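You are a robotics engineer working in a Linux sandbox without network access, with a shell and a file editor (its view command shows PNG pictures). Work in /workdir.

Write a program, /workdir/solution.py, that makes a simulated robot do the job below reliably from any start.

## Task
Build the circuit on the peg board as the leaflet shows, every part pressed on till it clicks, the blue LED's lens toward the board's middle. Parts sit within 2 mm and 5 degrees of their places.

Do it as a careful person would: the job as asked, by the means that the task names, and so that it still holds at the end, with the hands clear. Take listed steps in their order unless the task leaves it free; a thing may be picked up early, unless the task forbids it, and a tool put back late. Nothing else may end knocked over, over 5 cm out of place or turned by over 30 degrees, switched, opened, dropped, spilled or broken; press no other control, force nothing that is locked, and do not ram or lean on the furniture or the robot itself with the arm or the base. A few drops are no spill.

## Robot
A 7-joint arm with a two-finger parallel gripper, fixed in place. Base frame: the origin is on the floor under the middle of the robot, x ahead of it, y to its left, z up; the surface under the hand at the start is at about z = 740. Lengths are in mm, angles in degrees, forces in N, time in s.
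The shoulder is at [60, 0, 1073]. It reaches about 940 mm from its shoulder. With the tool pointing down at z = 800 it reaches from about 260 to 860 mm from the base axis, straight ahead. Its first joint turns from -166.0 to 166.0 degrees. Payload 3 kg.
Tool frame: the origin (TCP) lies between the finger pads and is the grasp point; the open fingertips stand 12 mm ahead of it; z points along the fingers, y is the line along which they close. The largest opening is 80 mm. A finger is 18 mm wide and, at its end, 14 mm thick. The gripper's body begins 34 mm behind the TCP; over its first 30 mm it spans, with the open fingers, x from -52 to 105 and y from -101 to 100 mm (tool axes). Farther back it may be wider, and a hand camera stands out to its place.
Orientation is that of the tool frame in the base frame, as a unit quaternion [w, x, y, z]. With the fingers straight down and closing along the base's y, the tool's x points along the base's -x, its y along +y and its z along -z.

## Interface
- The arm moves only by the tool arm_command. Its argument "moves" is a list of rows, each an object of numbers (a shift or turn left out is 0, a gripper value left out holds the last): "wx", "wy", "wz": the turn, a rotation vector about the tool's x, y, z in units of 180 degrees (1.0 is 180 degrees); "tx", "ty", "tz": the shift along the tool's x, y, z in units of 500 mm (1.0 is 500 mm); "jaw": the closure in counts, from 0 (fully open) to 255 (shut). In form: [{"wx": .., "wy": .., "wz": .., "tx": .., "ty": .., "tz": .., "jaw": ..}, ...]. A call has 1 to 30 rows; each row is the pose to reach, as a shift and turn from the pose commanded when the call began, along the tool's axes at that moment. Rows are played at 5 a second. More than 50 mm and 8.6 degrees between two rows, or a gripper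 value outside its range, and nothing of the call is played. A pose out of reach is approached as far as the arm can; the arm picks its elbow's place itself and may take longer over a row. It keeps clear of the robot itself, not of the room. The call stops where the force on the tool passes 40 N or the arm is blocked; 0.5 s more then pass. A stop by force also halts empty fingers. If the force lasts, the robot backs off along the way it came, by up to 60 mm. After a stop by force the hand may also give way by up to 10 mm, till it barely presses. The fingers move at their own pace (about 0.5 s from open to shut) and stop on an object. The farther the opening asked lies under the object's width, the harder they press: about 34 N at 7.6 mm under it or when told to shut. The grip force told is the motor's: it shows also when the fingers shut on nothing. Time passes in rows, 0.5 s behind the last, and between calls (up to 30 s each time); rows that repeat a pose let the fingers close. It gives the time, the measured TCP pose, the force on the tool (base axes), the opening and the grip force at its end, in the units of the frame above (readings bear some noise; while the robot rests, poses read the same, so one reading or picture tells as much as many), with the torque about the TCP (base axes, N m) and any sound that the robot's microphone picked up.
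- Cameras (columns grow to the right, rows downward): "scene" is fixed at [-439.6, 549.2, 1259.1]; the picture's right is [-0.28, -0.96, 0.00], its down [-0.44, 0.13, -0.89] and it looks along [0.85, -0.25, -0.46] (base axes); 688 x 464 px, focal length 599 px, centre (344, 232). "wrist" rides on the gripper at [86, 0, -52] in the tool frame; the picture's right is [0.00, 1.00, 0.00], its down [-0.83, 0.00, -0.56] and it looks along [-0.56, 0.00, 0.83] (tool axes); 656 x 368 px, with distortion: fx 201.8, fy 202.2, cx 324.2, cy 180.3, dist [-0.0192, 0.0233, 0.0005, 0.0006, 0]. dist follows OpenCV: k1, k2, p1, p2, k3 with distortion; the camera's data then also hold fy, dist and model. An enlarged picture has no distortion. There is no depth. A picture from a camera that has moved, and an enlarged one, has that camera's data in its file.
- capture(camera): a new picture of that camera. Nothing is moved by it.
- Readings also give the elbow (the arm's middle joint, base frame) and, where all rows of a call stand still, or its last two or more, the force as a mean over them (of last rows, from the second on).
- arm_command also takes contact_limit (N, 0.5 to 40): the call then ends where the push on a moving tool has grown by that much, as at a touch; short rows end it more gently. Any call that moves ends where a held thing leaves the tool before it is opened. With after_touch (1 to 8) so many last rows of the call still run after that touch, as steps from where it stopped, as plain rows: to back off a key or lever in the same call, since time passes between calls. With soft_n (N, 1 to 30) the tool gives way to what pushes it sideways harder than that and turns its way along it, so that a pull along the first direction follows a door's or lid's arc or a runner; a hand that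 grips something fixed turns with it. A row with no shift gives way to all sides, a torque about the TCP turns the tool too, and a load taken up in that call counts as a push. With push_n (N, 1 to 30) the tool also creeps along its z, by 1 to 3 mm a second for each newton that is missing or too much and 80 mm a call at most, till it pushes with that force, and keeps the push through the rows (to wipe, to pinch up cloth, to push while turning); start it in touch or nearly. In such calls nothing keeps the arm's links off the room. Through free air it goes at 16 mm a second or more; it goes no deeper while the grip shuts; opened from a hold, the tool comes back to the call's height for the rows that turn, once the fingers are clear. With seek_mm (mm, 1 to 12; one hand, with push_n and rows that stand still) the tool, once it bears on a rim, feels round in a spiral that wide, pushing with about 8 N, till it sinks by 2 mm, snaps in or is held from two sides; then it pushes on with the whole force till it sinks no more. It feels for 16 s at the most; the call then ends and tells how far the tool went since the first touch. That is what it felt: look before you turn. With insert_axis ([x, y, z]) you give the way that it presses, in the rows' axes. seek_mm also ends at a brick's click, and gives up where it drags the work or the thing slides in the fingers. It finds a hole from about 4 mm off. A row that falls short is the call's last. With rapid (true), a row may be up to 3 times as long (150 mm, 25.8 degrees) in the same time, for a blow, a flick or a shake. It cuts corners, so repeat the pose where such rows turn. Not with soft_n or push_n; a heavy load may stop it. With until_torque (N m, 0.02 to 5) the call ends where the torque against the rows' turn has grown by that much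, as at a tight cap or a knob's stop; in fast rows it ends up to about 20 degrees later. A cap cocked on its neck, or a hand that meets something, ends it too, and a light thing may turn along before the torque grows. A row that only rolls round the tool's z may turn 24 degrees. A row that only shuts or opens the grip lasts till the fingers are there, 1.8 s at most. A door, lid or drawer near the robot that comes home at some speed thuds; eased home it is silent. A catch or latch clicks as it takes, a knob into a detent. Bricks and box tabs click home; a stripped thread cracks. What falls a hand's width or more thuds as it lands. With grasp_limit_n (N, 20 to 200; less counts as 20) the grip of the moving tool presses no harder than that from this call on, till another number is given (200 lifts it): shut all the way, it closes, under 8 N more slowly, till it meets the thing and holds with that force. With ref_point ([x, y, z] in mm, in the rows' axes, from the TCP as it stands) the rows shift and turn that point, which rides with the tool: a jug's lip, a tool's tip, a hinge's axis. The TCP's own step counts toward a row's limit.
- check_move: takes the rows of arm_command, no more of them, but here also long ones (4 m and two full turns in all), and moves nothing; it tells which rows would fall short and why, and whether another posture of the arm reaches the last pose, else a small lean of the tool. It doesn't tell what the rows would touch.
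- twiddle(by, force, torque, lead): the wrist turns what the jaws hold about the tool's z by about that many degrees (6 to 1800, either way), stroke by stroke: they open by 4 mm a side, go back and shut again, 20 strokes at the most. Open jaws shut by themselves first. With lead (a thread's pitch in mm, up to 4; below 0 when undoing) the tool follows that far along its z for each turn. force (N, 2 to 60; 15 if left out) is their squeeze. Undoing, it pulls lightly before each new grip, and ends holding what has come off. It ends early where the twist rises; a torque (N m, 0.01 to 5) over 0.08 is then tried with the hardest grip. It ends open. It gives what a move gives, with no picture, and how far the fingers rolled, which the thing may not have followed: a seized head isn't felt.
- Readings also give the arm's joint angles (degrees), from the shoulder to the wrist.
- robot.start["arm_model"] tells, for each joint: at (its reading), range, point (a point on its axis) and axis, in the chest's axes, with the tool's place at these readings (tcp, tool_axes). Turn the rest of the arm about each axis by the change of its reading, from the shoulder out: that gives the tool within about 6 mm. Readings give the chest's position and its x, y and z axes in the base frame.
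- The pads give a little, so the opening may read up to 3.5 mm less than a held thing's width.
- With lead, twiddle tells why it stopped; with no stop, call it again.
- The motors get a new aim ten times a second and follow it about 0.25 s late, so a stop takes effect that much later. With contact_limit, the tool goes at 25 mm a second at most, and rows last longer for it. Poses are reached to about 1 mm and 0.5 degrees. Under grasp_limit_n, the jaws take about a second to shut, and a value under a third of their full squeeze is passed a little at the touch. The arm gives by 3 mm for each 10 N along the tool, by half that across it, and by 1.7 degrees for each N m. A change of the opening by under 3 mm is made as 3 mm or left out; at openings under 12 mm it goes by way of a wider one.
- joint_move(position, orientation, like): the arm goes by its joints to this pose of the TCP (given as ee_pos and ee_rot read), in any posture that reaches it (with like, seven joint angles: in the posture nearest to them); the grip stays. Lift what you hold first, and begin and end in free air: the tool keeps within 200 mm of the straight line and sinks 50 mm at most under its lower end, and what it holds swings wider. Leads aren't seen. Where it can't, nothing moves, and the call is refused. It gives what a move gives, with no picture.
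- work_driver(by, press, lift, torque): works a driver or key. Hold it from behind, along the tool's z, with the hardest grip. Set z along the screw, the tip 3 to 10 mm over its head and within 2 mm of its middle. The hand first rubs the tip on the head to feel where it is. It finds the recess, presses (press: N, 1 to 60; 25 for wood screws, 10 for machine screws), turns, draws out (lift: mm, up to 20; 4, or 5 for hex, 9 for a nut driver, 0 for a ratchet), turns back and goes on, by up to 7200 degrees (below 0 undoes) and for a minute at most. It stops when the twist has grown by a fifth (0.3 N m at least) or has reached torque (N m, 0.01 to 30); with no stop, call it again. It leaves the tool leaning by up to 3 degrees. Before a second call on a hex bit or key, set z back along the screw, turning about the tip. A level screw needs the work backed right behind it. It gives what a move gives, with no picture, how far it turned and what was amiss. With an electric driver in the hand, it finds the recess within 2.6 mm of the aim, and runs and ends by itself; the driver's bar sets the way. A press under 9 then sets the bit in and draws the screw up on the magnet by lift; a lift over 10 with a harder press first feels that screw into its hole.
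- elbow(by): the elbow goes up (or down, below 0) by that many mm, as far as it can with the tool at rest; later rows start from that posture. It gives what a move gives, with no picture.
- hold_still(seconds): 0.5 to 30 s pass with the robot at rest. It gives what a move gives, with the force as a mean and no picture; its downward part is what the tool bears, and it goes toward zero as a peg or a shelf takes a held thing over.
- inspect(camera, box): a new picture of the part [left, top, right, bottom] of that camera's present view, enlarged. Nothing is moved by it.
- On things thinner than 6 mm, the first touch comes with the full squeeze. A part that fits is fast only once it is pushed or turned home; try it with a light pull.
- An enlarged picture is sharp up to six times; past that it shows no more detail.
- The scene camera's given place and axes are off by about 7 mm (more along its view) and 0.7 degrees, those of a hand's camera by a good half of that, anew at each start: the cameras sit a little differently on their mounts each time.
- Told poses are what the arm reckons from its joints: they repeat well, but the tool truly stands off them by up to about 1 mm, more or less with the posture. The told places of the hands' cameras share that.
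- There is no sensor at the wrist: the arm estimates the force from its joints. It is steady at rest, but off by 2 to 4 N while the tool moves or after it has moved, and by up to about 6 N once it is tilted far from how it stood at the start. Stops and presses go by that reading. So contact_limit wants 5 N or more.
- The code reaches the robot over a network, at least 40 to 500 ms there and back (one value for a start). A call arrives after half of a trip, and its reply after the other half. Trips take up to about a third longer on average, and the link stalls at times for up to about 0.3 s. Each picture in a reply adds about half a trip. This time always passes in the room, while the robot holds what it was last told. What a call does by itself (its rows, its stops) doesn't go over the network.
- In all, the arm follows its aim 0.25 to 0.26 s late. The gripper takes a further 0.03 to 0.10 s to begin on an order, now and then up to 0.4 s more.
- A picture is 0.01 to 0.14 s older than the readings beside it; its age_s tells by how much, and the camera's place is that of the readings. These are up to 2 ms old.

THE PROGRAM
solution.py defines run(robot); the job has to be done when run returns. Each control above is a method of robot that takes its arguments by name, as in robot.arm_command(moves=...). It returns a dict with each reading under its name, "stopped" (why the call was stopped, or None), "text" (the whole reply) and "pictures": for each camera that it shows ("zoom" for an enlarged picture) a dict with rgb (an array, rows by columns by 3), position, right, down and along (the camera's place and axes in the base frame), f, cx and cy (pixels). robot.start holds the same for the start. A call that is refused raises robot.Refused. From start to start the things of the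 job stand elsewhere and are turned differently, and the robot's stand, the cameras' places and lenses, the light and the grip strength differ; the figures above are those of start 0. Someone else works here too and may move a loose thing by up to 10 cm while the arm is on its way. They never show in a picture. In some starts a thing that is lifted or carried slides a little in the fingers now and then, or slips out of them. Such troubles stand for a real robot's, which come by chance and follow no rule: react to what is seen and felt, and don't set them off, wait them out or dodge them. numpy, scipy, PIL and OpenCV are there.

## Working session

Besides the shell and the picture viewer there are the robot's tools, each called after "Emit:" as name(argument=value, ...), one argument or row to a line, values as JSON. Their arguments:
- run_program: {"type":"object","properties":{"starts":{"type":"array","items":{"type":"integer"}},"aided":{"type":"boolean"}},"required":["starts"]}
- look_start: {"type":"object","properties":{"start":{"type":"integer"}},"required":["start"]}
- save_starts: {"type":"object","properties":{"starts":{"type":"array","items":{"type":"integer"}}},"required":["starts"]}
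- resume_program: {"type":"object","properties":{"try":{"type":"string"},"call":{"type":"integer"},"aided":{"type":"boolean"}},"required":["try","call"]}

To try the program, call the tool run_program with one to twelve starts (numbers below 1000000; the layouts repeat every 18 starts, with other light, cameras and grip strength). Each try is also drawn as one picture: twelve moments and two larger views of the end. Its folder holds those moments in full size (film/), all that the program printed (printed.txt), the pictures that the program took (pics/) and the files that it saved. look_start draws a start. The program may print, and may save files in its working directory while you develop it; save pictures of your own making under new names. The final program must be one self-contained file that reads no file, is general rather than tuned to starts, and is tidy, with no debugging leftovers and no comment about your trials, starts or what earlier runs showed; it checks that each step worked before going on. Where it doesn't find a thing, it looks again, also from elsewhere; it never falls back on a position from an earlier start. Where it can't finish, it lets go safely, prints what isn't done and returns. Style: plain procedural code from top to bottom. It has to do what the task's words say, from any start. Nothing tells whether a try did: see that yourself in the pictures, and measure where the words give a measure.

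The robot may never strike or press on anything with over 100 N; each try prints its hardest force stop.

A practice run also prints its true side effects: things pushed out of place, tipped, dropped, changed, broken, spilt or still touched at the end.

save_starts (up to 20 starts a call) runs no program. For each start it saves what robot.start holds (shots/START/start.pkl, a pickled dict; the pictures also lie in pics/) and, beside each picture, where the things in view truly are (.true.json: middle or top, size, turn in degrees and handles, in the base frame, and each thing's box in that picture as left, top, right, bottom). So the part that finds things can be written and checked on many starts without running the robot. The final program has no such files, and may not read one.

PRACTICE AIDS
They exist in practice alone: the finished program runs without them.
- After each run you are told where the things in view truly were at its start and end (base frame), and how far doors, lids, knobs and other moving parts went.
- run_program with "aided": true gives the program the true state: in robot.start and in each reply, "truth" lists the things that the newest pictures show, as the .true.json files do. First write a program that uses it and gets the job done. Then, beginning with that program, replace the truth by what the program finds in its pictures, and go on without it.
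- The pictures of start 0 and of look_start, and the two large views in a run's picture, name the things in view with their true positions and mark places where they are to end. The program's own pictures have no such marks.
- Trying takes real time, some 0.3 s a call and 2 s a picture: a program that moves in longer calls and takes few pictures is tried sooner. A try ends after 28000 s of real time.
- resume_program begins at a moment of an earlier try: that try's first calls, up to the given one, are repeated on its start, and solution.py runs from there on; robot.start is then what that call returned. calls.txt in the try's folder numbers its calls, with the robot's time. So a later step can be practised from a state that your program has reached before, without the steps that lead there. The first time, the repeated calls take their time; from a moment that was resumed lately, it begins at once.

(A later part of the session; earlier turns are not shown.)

```bash
cd /workdir && python odd.py 035 | cut -c1-520
```

```text
##### 035_start45 1333 s The circuit is built.
199 stock 20 of 20 clutter 0 grounds 3 lacking {}
294 direct six P4-P9 [136 668 754] 0.0 22.0 | hover 0.0 [-0 0 -0] [1] | hover 0.0 [-0 0 -0] [2] | not placed None None [136 668 789] | search 57 ref 54 | searched board [] strays 0 | stock 18 of 18 clutter 0 grounds 3 lacking {}
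496 transfer three [209 567 751] tilt 7 [0 1 0] [13 0 -2.1] 22.0 cost 3.3 lean 0 | landing [137.91 617.44 754.05] tilt 0 lean 6
565 transfer battery [212 847 748] tilt 11 [1 0 0] [0 29 5] 67.8 cost 3.4 lean 20 | landing [-70.25 708.24 748.05] tilt 0 lean 30
914 transfer lamp [631 393 756] tilt 116 [1 0 0] [0 0 12] 20.8 cost 32.1 lean 9 | landing [543.68 255.45 761.51] tilt 116 lean 9
948 transfer motor [737 273 758] tilt 108 [1 0 0] [0 0 12] 28.8 cost 29.5 lean 1 | landing [740.55 184.56 757.8] tilt 108 lean 0
978 topple [325 688 750] 39 0.0 | brushed None [-0.83 -0.13 -1.07]
994 transfer lamp [540 257 758] tilt 105 [1 0 0] [0 0 12] 20.8 cost 13.5 lean 34 | landing [528 248.41 754.99] tilt 15 lean 56 | route 0 50 0 0 | set down True stopped in row 6: the force on the tool changed by 11.1 [2.74 -0.89 -1.83] [48 35 -7 125 -82 52 -24]
1066 transfer motor [739 185 752] tilt 91 [1 0 0] [0 0 17] 28.8 cost 7.3 lean 27 | landing [559.18 209.17 754.29] tilt 3 lean 60 | route 0 50 0 0
1137 transfer two [322 689 751] tilt 20 [0 1 0] [6 0 -2.1] 22.0 cost 3.7 lean 9 | landing [203.9 688.63 755.49] tilt 5 lean 7
1246 transfer capacitor [662 348 752] tilt 6 [0 1 0] [0 0 -2.1] 31.2 cost 2.4 lean 1 | landing [625.05 280.68 754.05] tilt 0 lean 6
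##### 035_start46 1152 s The circuit is built.
228 stock 20 of 20 clutter 0 grounds 3 lacking {}
861 transfer motor [737 219 757] tilt 90 [1 0 0] [0 0 17] 28.8 cost 9.4 lean 22 | landing [710.29 23.61 749.76] tilt 9 lean 61 | route 0 50 0 0
933 transfer lamp [648 274 758] tilt 101 [1 0 0] [0 0 12] 20.8 cost 16.7 lean 20 | landing [577.54 211.26 756.29] tilt 24 lean 57 | route 0 50 0 0
1004 transfer two [164 398 752] tilt 11 [0 1 0] [6 0 -2.1] 22.0 cost 1.7 lean 1 | landing [135.1 485.37 754.4] tilt 0 lean 12
##### 035_start47 1001 s Not done: battery T2-R2, two-stud link Q2-R2, two-stud link T2-U2, switch P2-P4, fuse V2-V4, resistor P5-R5, resistor P7-R7, resistor T9-V9, LED V5-T5, lamp T7-V7, motor P9-R9, capacitor R5-R7, capacitor T7-T9
219 stock 20 of 20 clutter 0 grounds 3 lacking {}
567 transfer battery [140 795 753] tilt 6 [1 0 0] [0 29 5] 67.8 cost 3.4 lean 20 | descent failed stopped in row 3: the force on [-1.05 0.95 -2.74 -0.57 -0.24 0.02] [-1.05 0.95 -2.74 -0.57 -0.24 0.02] [88 78 -4 38 -18 62 86] | search 87 ref 84 | searched board [] strays 0 | stock 13 of 13 clutter 0 grounds 3 lacking {}
624 transfer battery [140 795 753] tilt 6 [1 0 0] [0 29 5] 67.8 cost 3.4 lean 20 | hover 0.58 [1.5 -1.95 1.12] [2] | descent failed None [0.53 -0.93 -3.62 0.18 -0.02 0.23] [0.53 -0.93 -3.62 0.18 -0.02 0.23] [80 79 17 38 -41 65 -90] | search 104 ref 84 | searched board [] strays 0 | stock 13 of 13 clutter 0 grounds 3 lacking {}
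686 transfer battery [141 795 753] tilt 6 [1 0 0] [0 29 5] 67.8 cost 4.7 lean 34 | hover 0.37 [-0.68 -1.4 -6.17] [3] | descent failed stopped in row 4: the force on [-0.87 1.38 -3.93 -0.3 0.08 0.14] [-0.87 1.38 -3.93 -0.3 0.08 0.14] [94 85 -15 29 -20 68 96] | search 121 ref 84 | searched board [] strays 0 | stock 13 of 13 clutter 0 grounds 3 lacking {}
740 transfer battery [141 795 753] tilt 6 [1 0 0] [0 29 5] 67.8 cost 4.9 lean 38 | descent failed None [1.41 -1.67 -3.82 0.45 0 0.1] [1.41 -1.67 -3.82 0.45 0 0.1] [86 77 7 44 -51 63 -77] | search 138 ref 84 | searched board [] strays 0 | stock 13 of 13 clutter 0 grounds 3 lacking {}
795 transfer battery [142 796 753] tilt 6 [1 0 0] [0 29 5] 67.8 cost 7.4 lean 20 | descent failed None [-0.72 1.19 -2.45 0.17 0.04 0.08] [-1.35 1.87 -4.48 -0.12 0.21 -0.07] [91 80 -13 35 -8 62 81] | search 155 ref 84 | searched board [] strays 0 | stock 13 of 13 clutter 0 grounds 3 lacking {}
844 transfer battery [142 795 753] tilt 6 [1 0 0] [0 29 5] 67.8 cost 7.4 lean 20 | hover 0.56 [0.95 -1.74 0.75] [5] | descent failed stopped in row 4: the force on [1.02 -0.83 -3.46 -0.04 -0.03 0.3] [1.02 -0.83 -3.46 -0.04 -0.03 0.3] [82 79 10 37 -33 64 -92] | search 172 ref 84 | searched board [] strays 0 | stock 13 of 13 clutter 0 grounds 3 lacking {}
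894 transfer battery [142 796 753] tilt 6 [1 0 0] [0 29 5] 67.8 cost 8.7 lean 34 | hover 0.39 [-1.22 -4.68 -5.44] [6] | descent failed None [-1.06 1.59 -3.97 -0.5 0.05 0.1] [-1.06 1.59 -3.97 -0.5 0.05 0.1] [98 82 -26 38 -10 62 93] | search 189 ref 84 | searched board [] strays 0 | stock 13 of 13 clutter 0 grounds 3 lacking {}
945 transfer battery [142 797 753] tilt 6 [1 0 0] [0 29 5] 67.8 cost 8.9 lean 38 | descent failed stopped in row 3: the force on [1.27 -0.34 -4.52 0.12 0.07 0.42] [1.27 -0.34 -4.52 0.12 0.07 0.42] [86 77 7 43 -51 63 -78] | search 206 ref 84 | searched board [] strays 0 | stock 13 of 13 clutter 0 grounds 3 lacking {}
##### 035_start48 2337 s Not done: two-stud link T2-U2, lamp T7-V7, motor P9-R9, capacitor R5-R7, capacitor T7-T9
229 stock 20 of 20 clutter 0 grounds 3 lacking {}
236 direct battery T2-R2 [196 781 753] 0.0 67.8 |  slid? 0.0 1.0 |  in hand 1.0 [1.49 -0.11 2.52] [0.17 5.46 -0.06] | not placed 59.1 None [422 527 822] | landing [728.14 181 748.07] tilt 0 lean 5
479 direct three R5-T5 [37 647 754] 0.0 22.0 | hover 0.07 [-4.01 -6.92 -14.92] [1] | hover 0.0 [0 0 -0] [2] | not placed None None [37 647 789] | search 77 ref 74 | searched board [] strays 0 | stock 16 of 16 clutter 0 grounds 3 lacking {}
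571 direct three R7-T7 [67 678 754] 0.0 17.5 |  slid? 0.77 0.81 |  in hand 0.77 [0.81 0.05 -0.54] [-0.46 0.04 -0.08] [3]
622 transfer three [149 527 753] tilt 33 [1 0 0] [0 0 -2.1] 79.2 cost 6.8 lean 4 | landing [173.48 704.79 755.24] tilt 0 lean 32 | route 0 0 1 0
710 transfer six [269 646 752] tilt 20 [0 1 0] [0 0 -2.1] 22.0 cost 2.6 lean 10 | landing [173.48 704.79 754.07] tilt 0 lean 2
783 direct two Q2-R2 [70 719 753] 0.0 22.0 | hover 0.03 [3.7 -1.17 1] [4] | hover 0.1 [4.05 0.14 -4.85] [5] | not placed None None [69 719 788] | search 126 ref 123 | searched board [] strays 0 | stock 11 of 12 clutter 0 grounds 3 lacking {'two': 1}
1115 transfer lamp [577 389 758] tilt 101 [1 0 0] [0 0 12] 20.8 cost 11.4 lean 27 | landing [564.66 336.93 755.03] tilt 15 lean 59 | route 0 50 0 0 | set down True stopped in row 6: the force on the tool changed by 11.0 [1.41 0.63 -1.53] [60 53 -15 93 -45 70 -39] | search 187 ref 182 | searched board [] strays 0 | stock 4 of 5 clutter 0 grounds 3 lacking {'two': 1}
1174 direct lamp T7-V7 [564 338 754] 0.0 31.2 |  in hand 0.93 [0.42 0.06 -0.9] [-2.6 -0.21 -0.01] | press 10.3 None [-3.1 -0.2 25.8] 1.2 | press 12.9 None [-3.7 -0.8 31.4] 1.0 |  in hand 0.89 [1.76 -0.04 -0.79] [1.2 -0.22 0.29] | press 10.3 None [-2.4 -2.8 28.2] 1.0 |  in hand 0.9 [0.33 0.12 -0.55] [1.02 -0.2 -0.08] | not placed 21.7 None [270 438 819] | landing [211.35 527.77 749.03] tilt 0 lean 0 | search 213 ref 182 | searched board [] strays 0 | stock 4 of 5 clutter 0 grounds 3 lacking {'two': 1}
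1313 direct lamp T7-V7 [212 529 748] 0.0 31.2 |  in hand 0.99 [0.44 0.18 -0.07] [0.16 0 0.1] | press 10.3 None [-2.2 -2.3 31.3] 2.5 |  in hand 0.87 [-1.61 0.01 -0.55] [-0.72 0.2 -0.17] | press 10.3 None [-5.1 -0.6 33.7] 4.2 |  in hand 0.94 [0.83 -0.05 -0.53] [-0.07 0.1 0.01] | press 10.3 None [-1.7 -1.5 27.3] 1.3 | press 12.2 None [-1.5 -2.3 29.8] 1.3 | not placed 21.3 None [265 441 822] | landing [211.35 527.78 748.07] tilt 0 lean 0 | search 239 ref 182 | searched board [] strays 0 | stock 4 of 5 clutter 0 grounds
1483 direct lamp T7-V7 [211 528 748] 0.0 31.2 |  in hand 0.89 [0.29 0.11 -0.69] [1.67 -0.17 0.35] | press 10.3 None [-3.3 -0.8 27.3] 1.4 | press 12.2 None [-3.9 -2.6 32.5] 1.4 |  slid? 0.68 0.94 |  in hand 0.94 [-0.52 0.12 -0.59] [1.37 -5.1 0.04] | not placed 21.3 None [266 440 822] | landing [211.35 527.78 748.66] tilt 0 lean 5 | search 262 ref 182 | searched board [] strays 0 | stock 4 of 5 clutter 0 grounds 3 lacking {'two': 1}
1583 direct lamp T7-V7 [211 528 748] 0.0 31.2 |  in hand 0.98 [0.29 0.2 -0.43] [0.43 -0.01 0] | press 10.3 None [-1.2 -0.5 27.8] 1.6 | press 11.9 None [-1.6 -1.2 30.3] 1.5 |  in hand 0.88 [-1.14 0.1 -0.47] [-0.25 0.26 -0.17] | press 10.3 None [-6.3 2.8 30.1] 2.0 |  in hand 0.88 [0.36 0.01 -0.2] [-0.12 0.22 -0.16] | press 10.3 None [0.2 -5.3 29] 2.0 | not placed 21.3 None [265 441 822] | landing [211.35 527.78 748.07] tilt 0 lean 0 | search 288 ref 182 | searched board [] strays 0 | stock 4 of 5 clutter 0 grounds 3 
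1744 direct lamp T7-V7 [211 529 748] 0.0 31.2 |  in hand 0.96 [0.28 0.15 -0.6] [-0.86 -0.09 0.1] | press 10.3 None [-5 -0.6 28.3] 1.1 |  in hand 0.89 [-1.28 -0.1 -0.52] [-0.97 0.17 -0.07] | press 10.3 None [-8 -1.3 30] 1.7 |  in hand 0.87 [0.21 -0.13 -0.38] [-1.54 0.19 -0.07] | press 10.3 None [-2.5 -1 28.4] 1.9 | not placed 21.5 None [266 440 822] | landing [211.35 527.78 748.08] tilt 0 lean 0 | search 314 ref 182 | searched board [] strays 0 | stock 4 of 5 clutter 0 grounds 3 lacking {'two': 1}
1885 direct lamp T7-V7 [211 529 748] 0.0 31.2 |  in hand 0.98 [0.46 0.15 -0.23] [-0.9 -0.01 -0.24] | press 10.3 None [-2.4 -3.1 25.3] 0.8 | press 13.2 None [-2.8 -2.6 32] 0.6 |  in hand 0.85 [-1.76 0.01 -0.54] [-1.04 0.24 0.09] | press 10.3 None [-6.9 -4.2 35.6] 3.7 |  in hand 0.95 [1.2 -0.14 -0.33] [0.02 0.27 -0] | press 10.3 None [-0.8 -1.9 26.9] 1.4 | press 12.4 None [-1.3 -3.4 32] 1.3 | not placed 21.5 None [264 441 823] | landing [211.35 527.78 748.07] tilt 0 lean 1 | search 340 ref 182 | searched board [] str
2030 direct lamp T7-V7 [211 528 748] 0.0 31.2 |  in hand 0.98 [0.17 0.13 -0.64] [-1.14 -0.19 0.16] | press 10.3 None [-5.4 -2.9 25.8] 1.2 | press 12.9 None [-5.9 -2.8 32.7] 1.1 |  in hand 0.89 [-1.23 -0.08 -0.48] [-0.62 0.24 -0.05] | press 10.3 None [-6 -0.8 27.8] 1.5 | press 11.9 None [-6.3 -1.9 30.7] 1.4 |  in hand 0.87 [0.35 0.06 -0.32] [-0.56 0.18 -0.13] | press 10.3 None [-2.2 -3.5 28.6] 2.1 | not placed 21.3 None [266 440 823] | landing [211.35 527.78 748.07] tilt 0 lean 1 | search 366 ref 182 | searched boar
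2173 direct lamp T7-V7 [211 529 748] 0.0 31.2 |  in hand 0.98 [0.3 0.22 -0.49] [1.41 0.03 0.06] | press 10.3 None [-1.6 -5.2 29.6] 2.0 |  in hand 0.87 [-1.67 0.1 -0.48] [-0.32 0.2 -0.1] | press 10.3 None [-6.2 -1.7 36.3] 4.7 |  in hand 0.91 [1.35 -0.03 -0.42] [0.06 0.13 0.04] | press 10.3 None [-3.1 -4.3 28.7] 1.5 | not placed 21.5 None [266 440 822] | landing [211.35 527.78 748.07] tilt 0 lean 0 | search 392 ref 182 | searched board [] strays 0 | stock 4 of 5 clutter 0 grounds 3 lacking {'two': 1}
##### 035_start49 1400 s The circuit is built.
238 stock 20 of 20 clutter 0 grounds 3 lacking {}
574 transfer three [351 484 743] tilt 158 [1 0 0] [0 0 -2.1] 79.2 cost 33.7 lean 10 | landing [260.67 549.12 755.63] tilt 95 lean 53
604 topple [263 547 754] 88 -14.0 | brushed None [0.63 0.11 0.85]
953 transfer resistor [799 219 751] tilt 21 [0 1 0] [13 0 -2.1] 31.2 cost 8.1 lean 11 | landing [657.94 103.23 753.81] tilt 0 lean 4
1027 transfer lamp [708 274 757] tilt 106 [1 0 0] [0 0 12] 20.8 cost 13.8 lean 34 | landing [657.77 103.53 755.48] tilt 15 lean 57 | route 0 50 0 0
1111 transfer motor [859 171 756] tilt 102 [1 0 0] [0 0 17] 28.8 cost 31.0 lean 20 | hover 0.51 [0.01 -0.73 0.62] [2] | hover 0.0 [0 -0 0] [3] | search 160 ref 157 | searched board [] strays 0 | stock 3 of 3 clutter 0 grounds 3 lacking {}
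1160 transfer motor [859 170 752] tilt 92 [1 0 0] [0 0 17] 28.8 cost 28.7 lean 20 | landing [673.8 89.05 757.61] tilt 92 lean 20
1193 transfer motor [674 89 758] tilt 94 [1 0 0] [0 0 17] 28.8 cost 6.9 lean 34 | landing [668.57 91.27 753.81] tilt 0 lean 60 | route 0 50 0 0
##### 035_start50 1681 s The circuit is built.
239 stock 20 of 20 clutter 0 grounds 3 lacking {}
490 direct three R7-T7 [77 609 755] 0.0 22.0 | STOP stopped in row 14: the held thing left the tool; the commanded pose is [450.07 385.56 821.8] [-0.54 -0.45 0.58] [-1.1 1 -0.6] 14 snap | travel stopped in row 14: the held thing left the tool; the command [450.07 385.56 821.8] for [449.36 385.49 822.38] from [76.91 608.24 822.38] [-0.54 -0.45 0.58 0.23 -0.21 -0.1] [41 24 4 128 -4 28 2] | not placed 0.0 stopped in row 14: the held thing left the tool; the command [450 386 822] | search 77 ref 74 | hunt 79 three [457
533 transfer three [457 382 760] tilt 179 [0 1 0] [0 0 -2.1] 22.0 cost 56.7 lean 1 | hover 0.41 [-0.96 0.31 -0.26] [2] | landing [611.72 289.95 749.75] tilt 179 lean 1
635 transfer three [220 518 752] tilt 22 [0 1 0] [6 0 -2.1] 22.0 cost 4.0 lean 11 | landing [195.95 614.62 756.03] tilt 5 lean 6
722 transfer battery [203 781 753] tilt 1 [1 0 0] [0 29 5] 67.8 cost 1.4 lean 10 | landing [-19.03 709.47 748.23] tilt 0 lean 10 | STOP stopped in row 5: the held thing left the tool; the commanded pose is [67 740.66 822.6] [-60.55 -21.16 9.93] [-0.2 -2 -0.2] 8 snap | travel stopped in row 5: the held thing left the tool; the commande [67 740.66 822.6] for [4.11 724.66 776.58] from [232.15 782.49 822.38] [-60.55 -21.16 9.93 1.63 -0.05 8.24] [90 50 1 81 -14 46 75] | set down False stopped in row 5: the held thing le
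923 direct fuse V2-V4 [570 61 754] 0.0 31.2 |  slid? 0.57 1.0 |  in hand 1.0 [0.36 -0.07 3.24] [-0.01 -0.11 -0.04]
1071 transfer resistor [627 358 754] tilt 2 [0 1 0] [0 0 -2.1] 31.2 cost 2.1 lean 10 | landing [601.83 277.28 754.23] tilt 0 lean 10
1154 transfer lamp [715 321 755] tilt 115 [1 0 0] [0 0 12] 20.8 cost 31.5 lean 0 | landing [606.46 270.23 760.49] tilt 115 lean 0
1188 transfer motor [775 222 757] tilt 89 [1 0 0] [0 0 17] 28.8 cost 8.0 lean 28 | landing [585.86 127.14 754.7] tilt 3 lean 59 | route 0 50 0 0
1295 transfer resistor [493 132 752] tilt 6 [0 1 0] [0 0 -2.1] 31.2 cost 2.5 lean 0 | landing [586.04 127.16 754.23] tilt 0 lean 5
1391 transfer two [322 620 752] tilt 28 [0 1 0] [-13 0 -2.1] 22.0 cost 7.7 lean 0 | landing [228.48 630.28 755.92] tilt 5 lean 11
1481 transfer lamp [608 269 758] tilt 101 [1 0 0] [0 0 12] 20.8 cost 12.3 lean 44 | landing [591.55 264.65 755.32] tilt 18 lean 39 | route 0 50 0 0
```

```bash
cd /workdir && ls && wc -l src/* && cat mk.sh && cat src/y_job.py
```

```text
an1.py
an2.py
an3.py
an4.py
an5.py
an6.py
an7.py
base.py
bd.py
cal0.pkl
data.py
dev.py
dr.py
exp1.py
exp12.py
exp13.py
exp14.py
exp15.py
exp16.py
exp17.py
exp18.py
exp19.py
exp2.py
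exp20.py
exp21.py
exp3.py
exp4.py
exp5.py
hunt0.py
hunt1.py
leaf0.pkl
leaf1.pkl
lib.py
libold.py
log.txt
mk.sh
mod0.py
o0.txt
o1.txt
odd.py
pics
r1.txt
r2.txt
reg.py
rs.py
runs
rv.py
scans.txt
sheet.py
shots
solution.py
src
src_v015
src_v024
src_v027
src_v030
start0
t1.py
t10.py
t11.py
t12.py
t13.py
t14.py
t15.py
t16.py
t17.py
t18.py
t19.py
t2.py
t20.py
t21.py
t22.py
t23.py
t24.py
t25.py
t26.py
t27.py
t28.py
t29.py
t3.py
t30.py
t31.py
t32.py
t33.py
t34.py
t35.py
t36.py
t37.py
t38.py
t39.py
t4.py
t40.py
t41.py
t42.py
t43.py
t44.py
t45.py
t46.py
t47.py
t48.py
t49.py
t5.py
t50.py
t51.py
t52.py
t53.py
t54.py
t55.py
t6.py
t7.py
t8.py
t9.py
triples.pkl
view
vis.py
wide.py
   66 src/a_geom.py
  106 src/b_shapes.py
  162 src/c_arm.py
  171 src/d_pics.py
  133 src/e_board.py
  148 src/f_table.py
   75 src/g_travel.py
   90 src/h_parts.py
  228 src/i_find.py
  103 src/i_hunt.py
  174 src/j_plan.py
  251 src/k_act.py
  169 src/y_job.py
 1876 total
#!/bin/bash
# ./mk.sh: lib.py + solution.py with logging; ./mk.sh final: the clean program
cd /workdir
cat src/[a-y]*.py dev.py > lib.py
if [ "$1" = final ]; then cat src/[a-y]*.py | grep -v '#dbg$' > solution.py; elif [ "$1" = dev ]; then cp lib.py solution.py; elif [ -n "$1" ]; then cat lib.py $1 > solution.py; fi
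true


# ---------------------------------------------------------------- the job


def new_job(robot):
    start = robot.start
    model = {key: np.array(value) for key, value in start["arm_model"].items()}
    chest = np.array(start["chest position"])
    return SimpleNamespace(robot=robot, reading=start, aim=told_pose(start), shift=np.zeros(3), heard="",
                           correction=np.eye(4), arm_model=model, chest=chest, shoulder=chest + (60, 0, 0),
                           table=TABLE, reached={}, loose=[], clutter=[], strays=[], load=None, todo=places_of_circuit(), done=[],
                           failed=[], doubt=0, dice=np.random.default_rng(0))


def prepare(job):
    """Finds the board, calibrates the hand camera on it, and takes stock of the table."""
    for _ in range(3):
        found = find_board(job)
        if not found:
            return False
        job.board, view = found
        if calibrate(job, view):
            break
    else:
        return False
    facing = azimuth(job, job.board[:3, 3])
    job.plan = pose((*job.board[:2, 3], job.table)) @ turn("z", facing - 90)
    twist = (heading(job.board[:3, 1]) - facing + 60) % 180 - 60
    target = job.board[:3, 3] - apply(turn("z", facing + twist), (40, 0, 0))
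    job.perches = [inv(job.board) @ camera_at(job, target, 270, twist, 10, aside) for aside in (60, -60)]
    take_stock(job)
    job.reference = look_over_board(job)
    return True


def take_stock(job):
    """Finds the leaflet, the mats and the loose parts on the table."""
    views = look_over_table(job)
    if sight_board(job, views[:4]) is None and follow_board(job):
        views = look_over_table(job)
    job.leaflet = find_leaflet(job, views)
    job.grounds = find_grounds(job, views)
    job.tall = [job.leaflet] + find_walls(job)
    survey(job, views)
    if any(lacking(job, place.kind) < 0 for place in job.todo):
        note("excess", {p.kind.name: lacking(job, p.kind) for p in job.todo if lacking(job, p.kind)})  #dbg
        survey(job, views)
    note("stock", len(job.loose), "of", len(job.todo), "clutter", len(job.clutter), "grounds", len(job.grounds), "lacking", {p.kind.name: lacking(job, p.kind) for p in job.todo if lacking(job, p.kind)})  #dbg


def search_board(job, scale=0.5):
    """Finds the parts that lie loose on the board or on its rim; what else has changed there is kept clear of."""
    job.loose, job.strays = [part for part in job.loose if not on_board(job, part)], []
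    views = look_over_board(job, 50)
    if not (views and job.reference):
        return
    note("search", _LOG["k"] - 1, "ref", job.reference[0].k)  #dbg
    for view, before in zip(views, job.reference):
        mark_changes(job, view, before)
    frame, half = job.board @ lift(2), np.array((210, 170))
    shown = unexplained(views, solids_of(job.loose), frame, half, scale).max(0) > 0
    for blob in blobs_of(cv2.morphologyEx(np.uint8(shown), cv2.MORPH_CLOSE, square(14 * scale)), 150 * scale ** 2)[:4]:
        patch = np.c_[np.argwhere(blob)[:, ::-1] / scale - half, np.zeros(blob.sum())]
        if (np.abs(patch[:, :2]) < (150, 108)).all(1).any():
            patch = apply(frame, patch)
            reach = max(55, norm(patch - patch.mean(0), axis=1).max() + 15)
            if not hunt(job, look_from_two_sides(job, patch.mean(0) + (0, 0, 10), (reach, reach)), patch):
                job.strays.append(solid(patch, patch + (0, 0, 20)))
    note("searched board", [(p.kind.name, p.pose[:3, 3].round().tolist(), round(tilt_of(p.pose))) for p in job.loose if on_board(job, p)], "strays", len(job.strays))  #dbg


def shown_on(job, views, place):
    """Whether the views show the part at its place on the board."""
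    model = SimpleNamespace(edges=place.kind.print.edges,
                            solids=place.kind.solids + solids_of(job.done, inv(place.pose)))
    T = job.board @ place.pose
    found, share = fit(views, model, T, (2, 1, 0.6), (0.1, 0.1, 0.5, 3, 3, 0.1)) if views else (T, 0)
    error = unstep(inv(T) @ found)
    note("  check", round(share, 2), error[[0, 1, 2, 5]], place.name)  #dbg
    return share > 0.4 and norm(error[:2]) < 2 and abs(error[5]) < 3


def sits(job, views, place):
    """Whether the part sits at its place, by these views or else by closer ones."""
    middle = apply(job.board @ place.pose, (0, place.kind.middle, 0))
    return shown_on(job, views, place) or shown_on(job, look_from_two_sides(job, middle, (55, 55)), place)


def mount(job, place, grip):
    """Fetches a part and presses it on at its place."""
    if not (pick(job, grip) and press_on(job)):
        note("not placed", job.load and job.reading["opening"], str(job.reading["stopped"])[:60], tool_pose(job)[:3, 3].round())  #dbg
        if job.load and holding(job):
            set_down(job)
        job.load = None
        return False
    views, place.pose = look_over_board(job), grip.seat
    if not sits(job, views, place):
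        return False
    job.done.append(place)
    job.todo = [other for other in job.todo if other is not place]
    if job.strays or any(on_board(job, part) for part in job.loose):
        for before in job.reference:
            before.clear[covered(before, solids_of([place], before.board), 10)] = 0
    else:
        job.reference = views
    return True


def transfer(job, parts):
    """Lays one of these parts flat on a free spot. None if none of them can be gripped."""
    grip = plan_transfer(job, parts)
    if grip: note("== transfer", grip.kind.name, grip.part.pose[:3, 3].round(), "tilt", round(tilt_of(grip.part.pose)), grip.hold.axis, grip.hold.centre, grip.opening, "cost", round(grip.cost, 1), "lean", round(180 - tilt_of(grip.tool)))  #dbg
    return grip and pick(job, grip) and set_down(job)


def advance(job, places):
    """One step toward filling these places. False if it went wrong."""
    went = transfer(job, [part for part in job.loose if on_board(job, part)])
    if went is not None:
        return went
    for place in places:
        grip = plan_direct(job, place)
        if grip:
            note("== direct", place.name, grip.part.pose[:3, 3].round(), grip.hold.centre[0], grip.opening)  #dbg
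            return mount(job, place, grip)
    if min(room_over(job, job.board, place) for place in places) < 4 and shift_board(job):
        return True
    wanted = [part for part in job.loose if any(part.kind is place.kind for place in places)]
    in_the_way = [part for part in job.loose if part.kind is OVERTURNED or not any(part is other for other in wanted)
                  and (wanted or job.clutter) and clearance(solids_of([part]), solids_of(wanted) + job.clutter, 25) < 25]
    for part in wanted + in_the_way:
        went = topple(job, part)
        went = transfer(job, [part]) if went is None else went
        if went is not None:
            return went
    note("== no plan", [place.name for place in places])  #dbg
    return False


def build(job):
    """Fills the places level by level; after a mishap it finds out again where everything is."""
    tries = 0
    while job.todo and tries < 14 and job.doubt < 8:
        tries, count = tries + 1, len(job.todo)
        if not advance(job, [place for place in job.todo if place.level == job.todo[0].level]):
            job.doubt += 1
            rise(job)
        if len(job.todo) < count:
            tries, job.doubt = 0, 0
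        elif missing(job) or job.doubt > 1:
            search_board(job)
            if missing(job) or job.doubt > 1:
                take_stock(job)


def run(robot):
    job = new_job(robot)
    try:
        if prepare(job):
            build(job)
            job.todo += [place for place in job.done if not sits(job, job.reference, place)]
    except robot.Refused as refusal:
        print(f"The robot refused a call: {refusal}")
        if job.load:
            set_down(job)
    move(job, lift(max(0, job.table + 250 - aim_of(job)[2, 3])) @ aim_of(job), 80)
    print("Not done: " + ", ".join(place.name for place in job.todo) if job.todo else "The circuit is built.")
```

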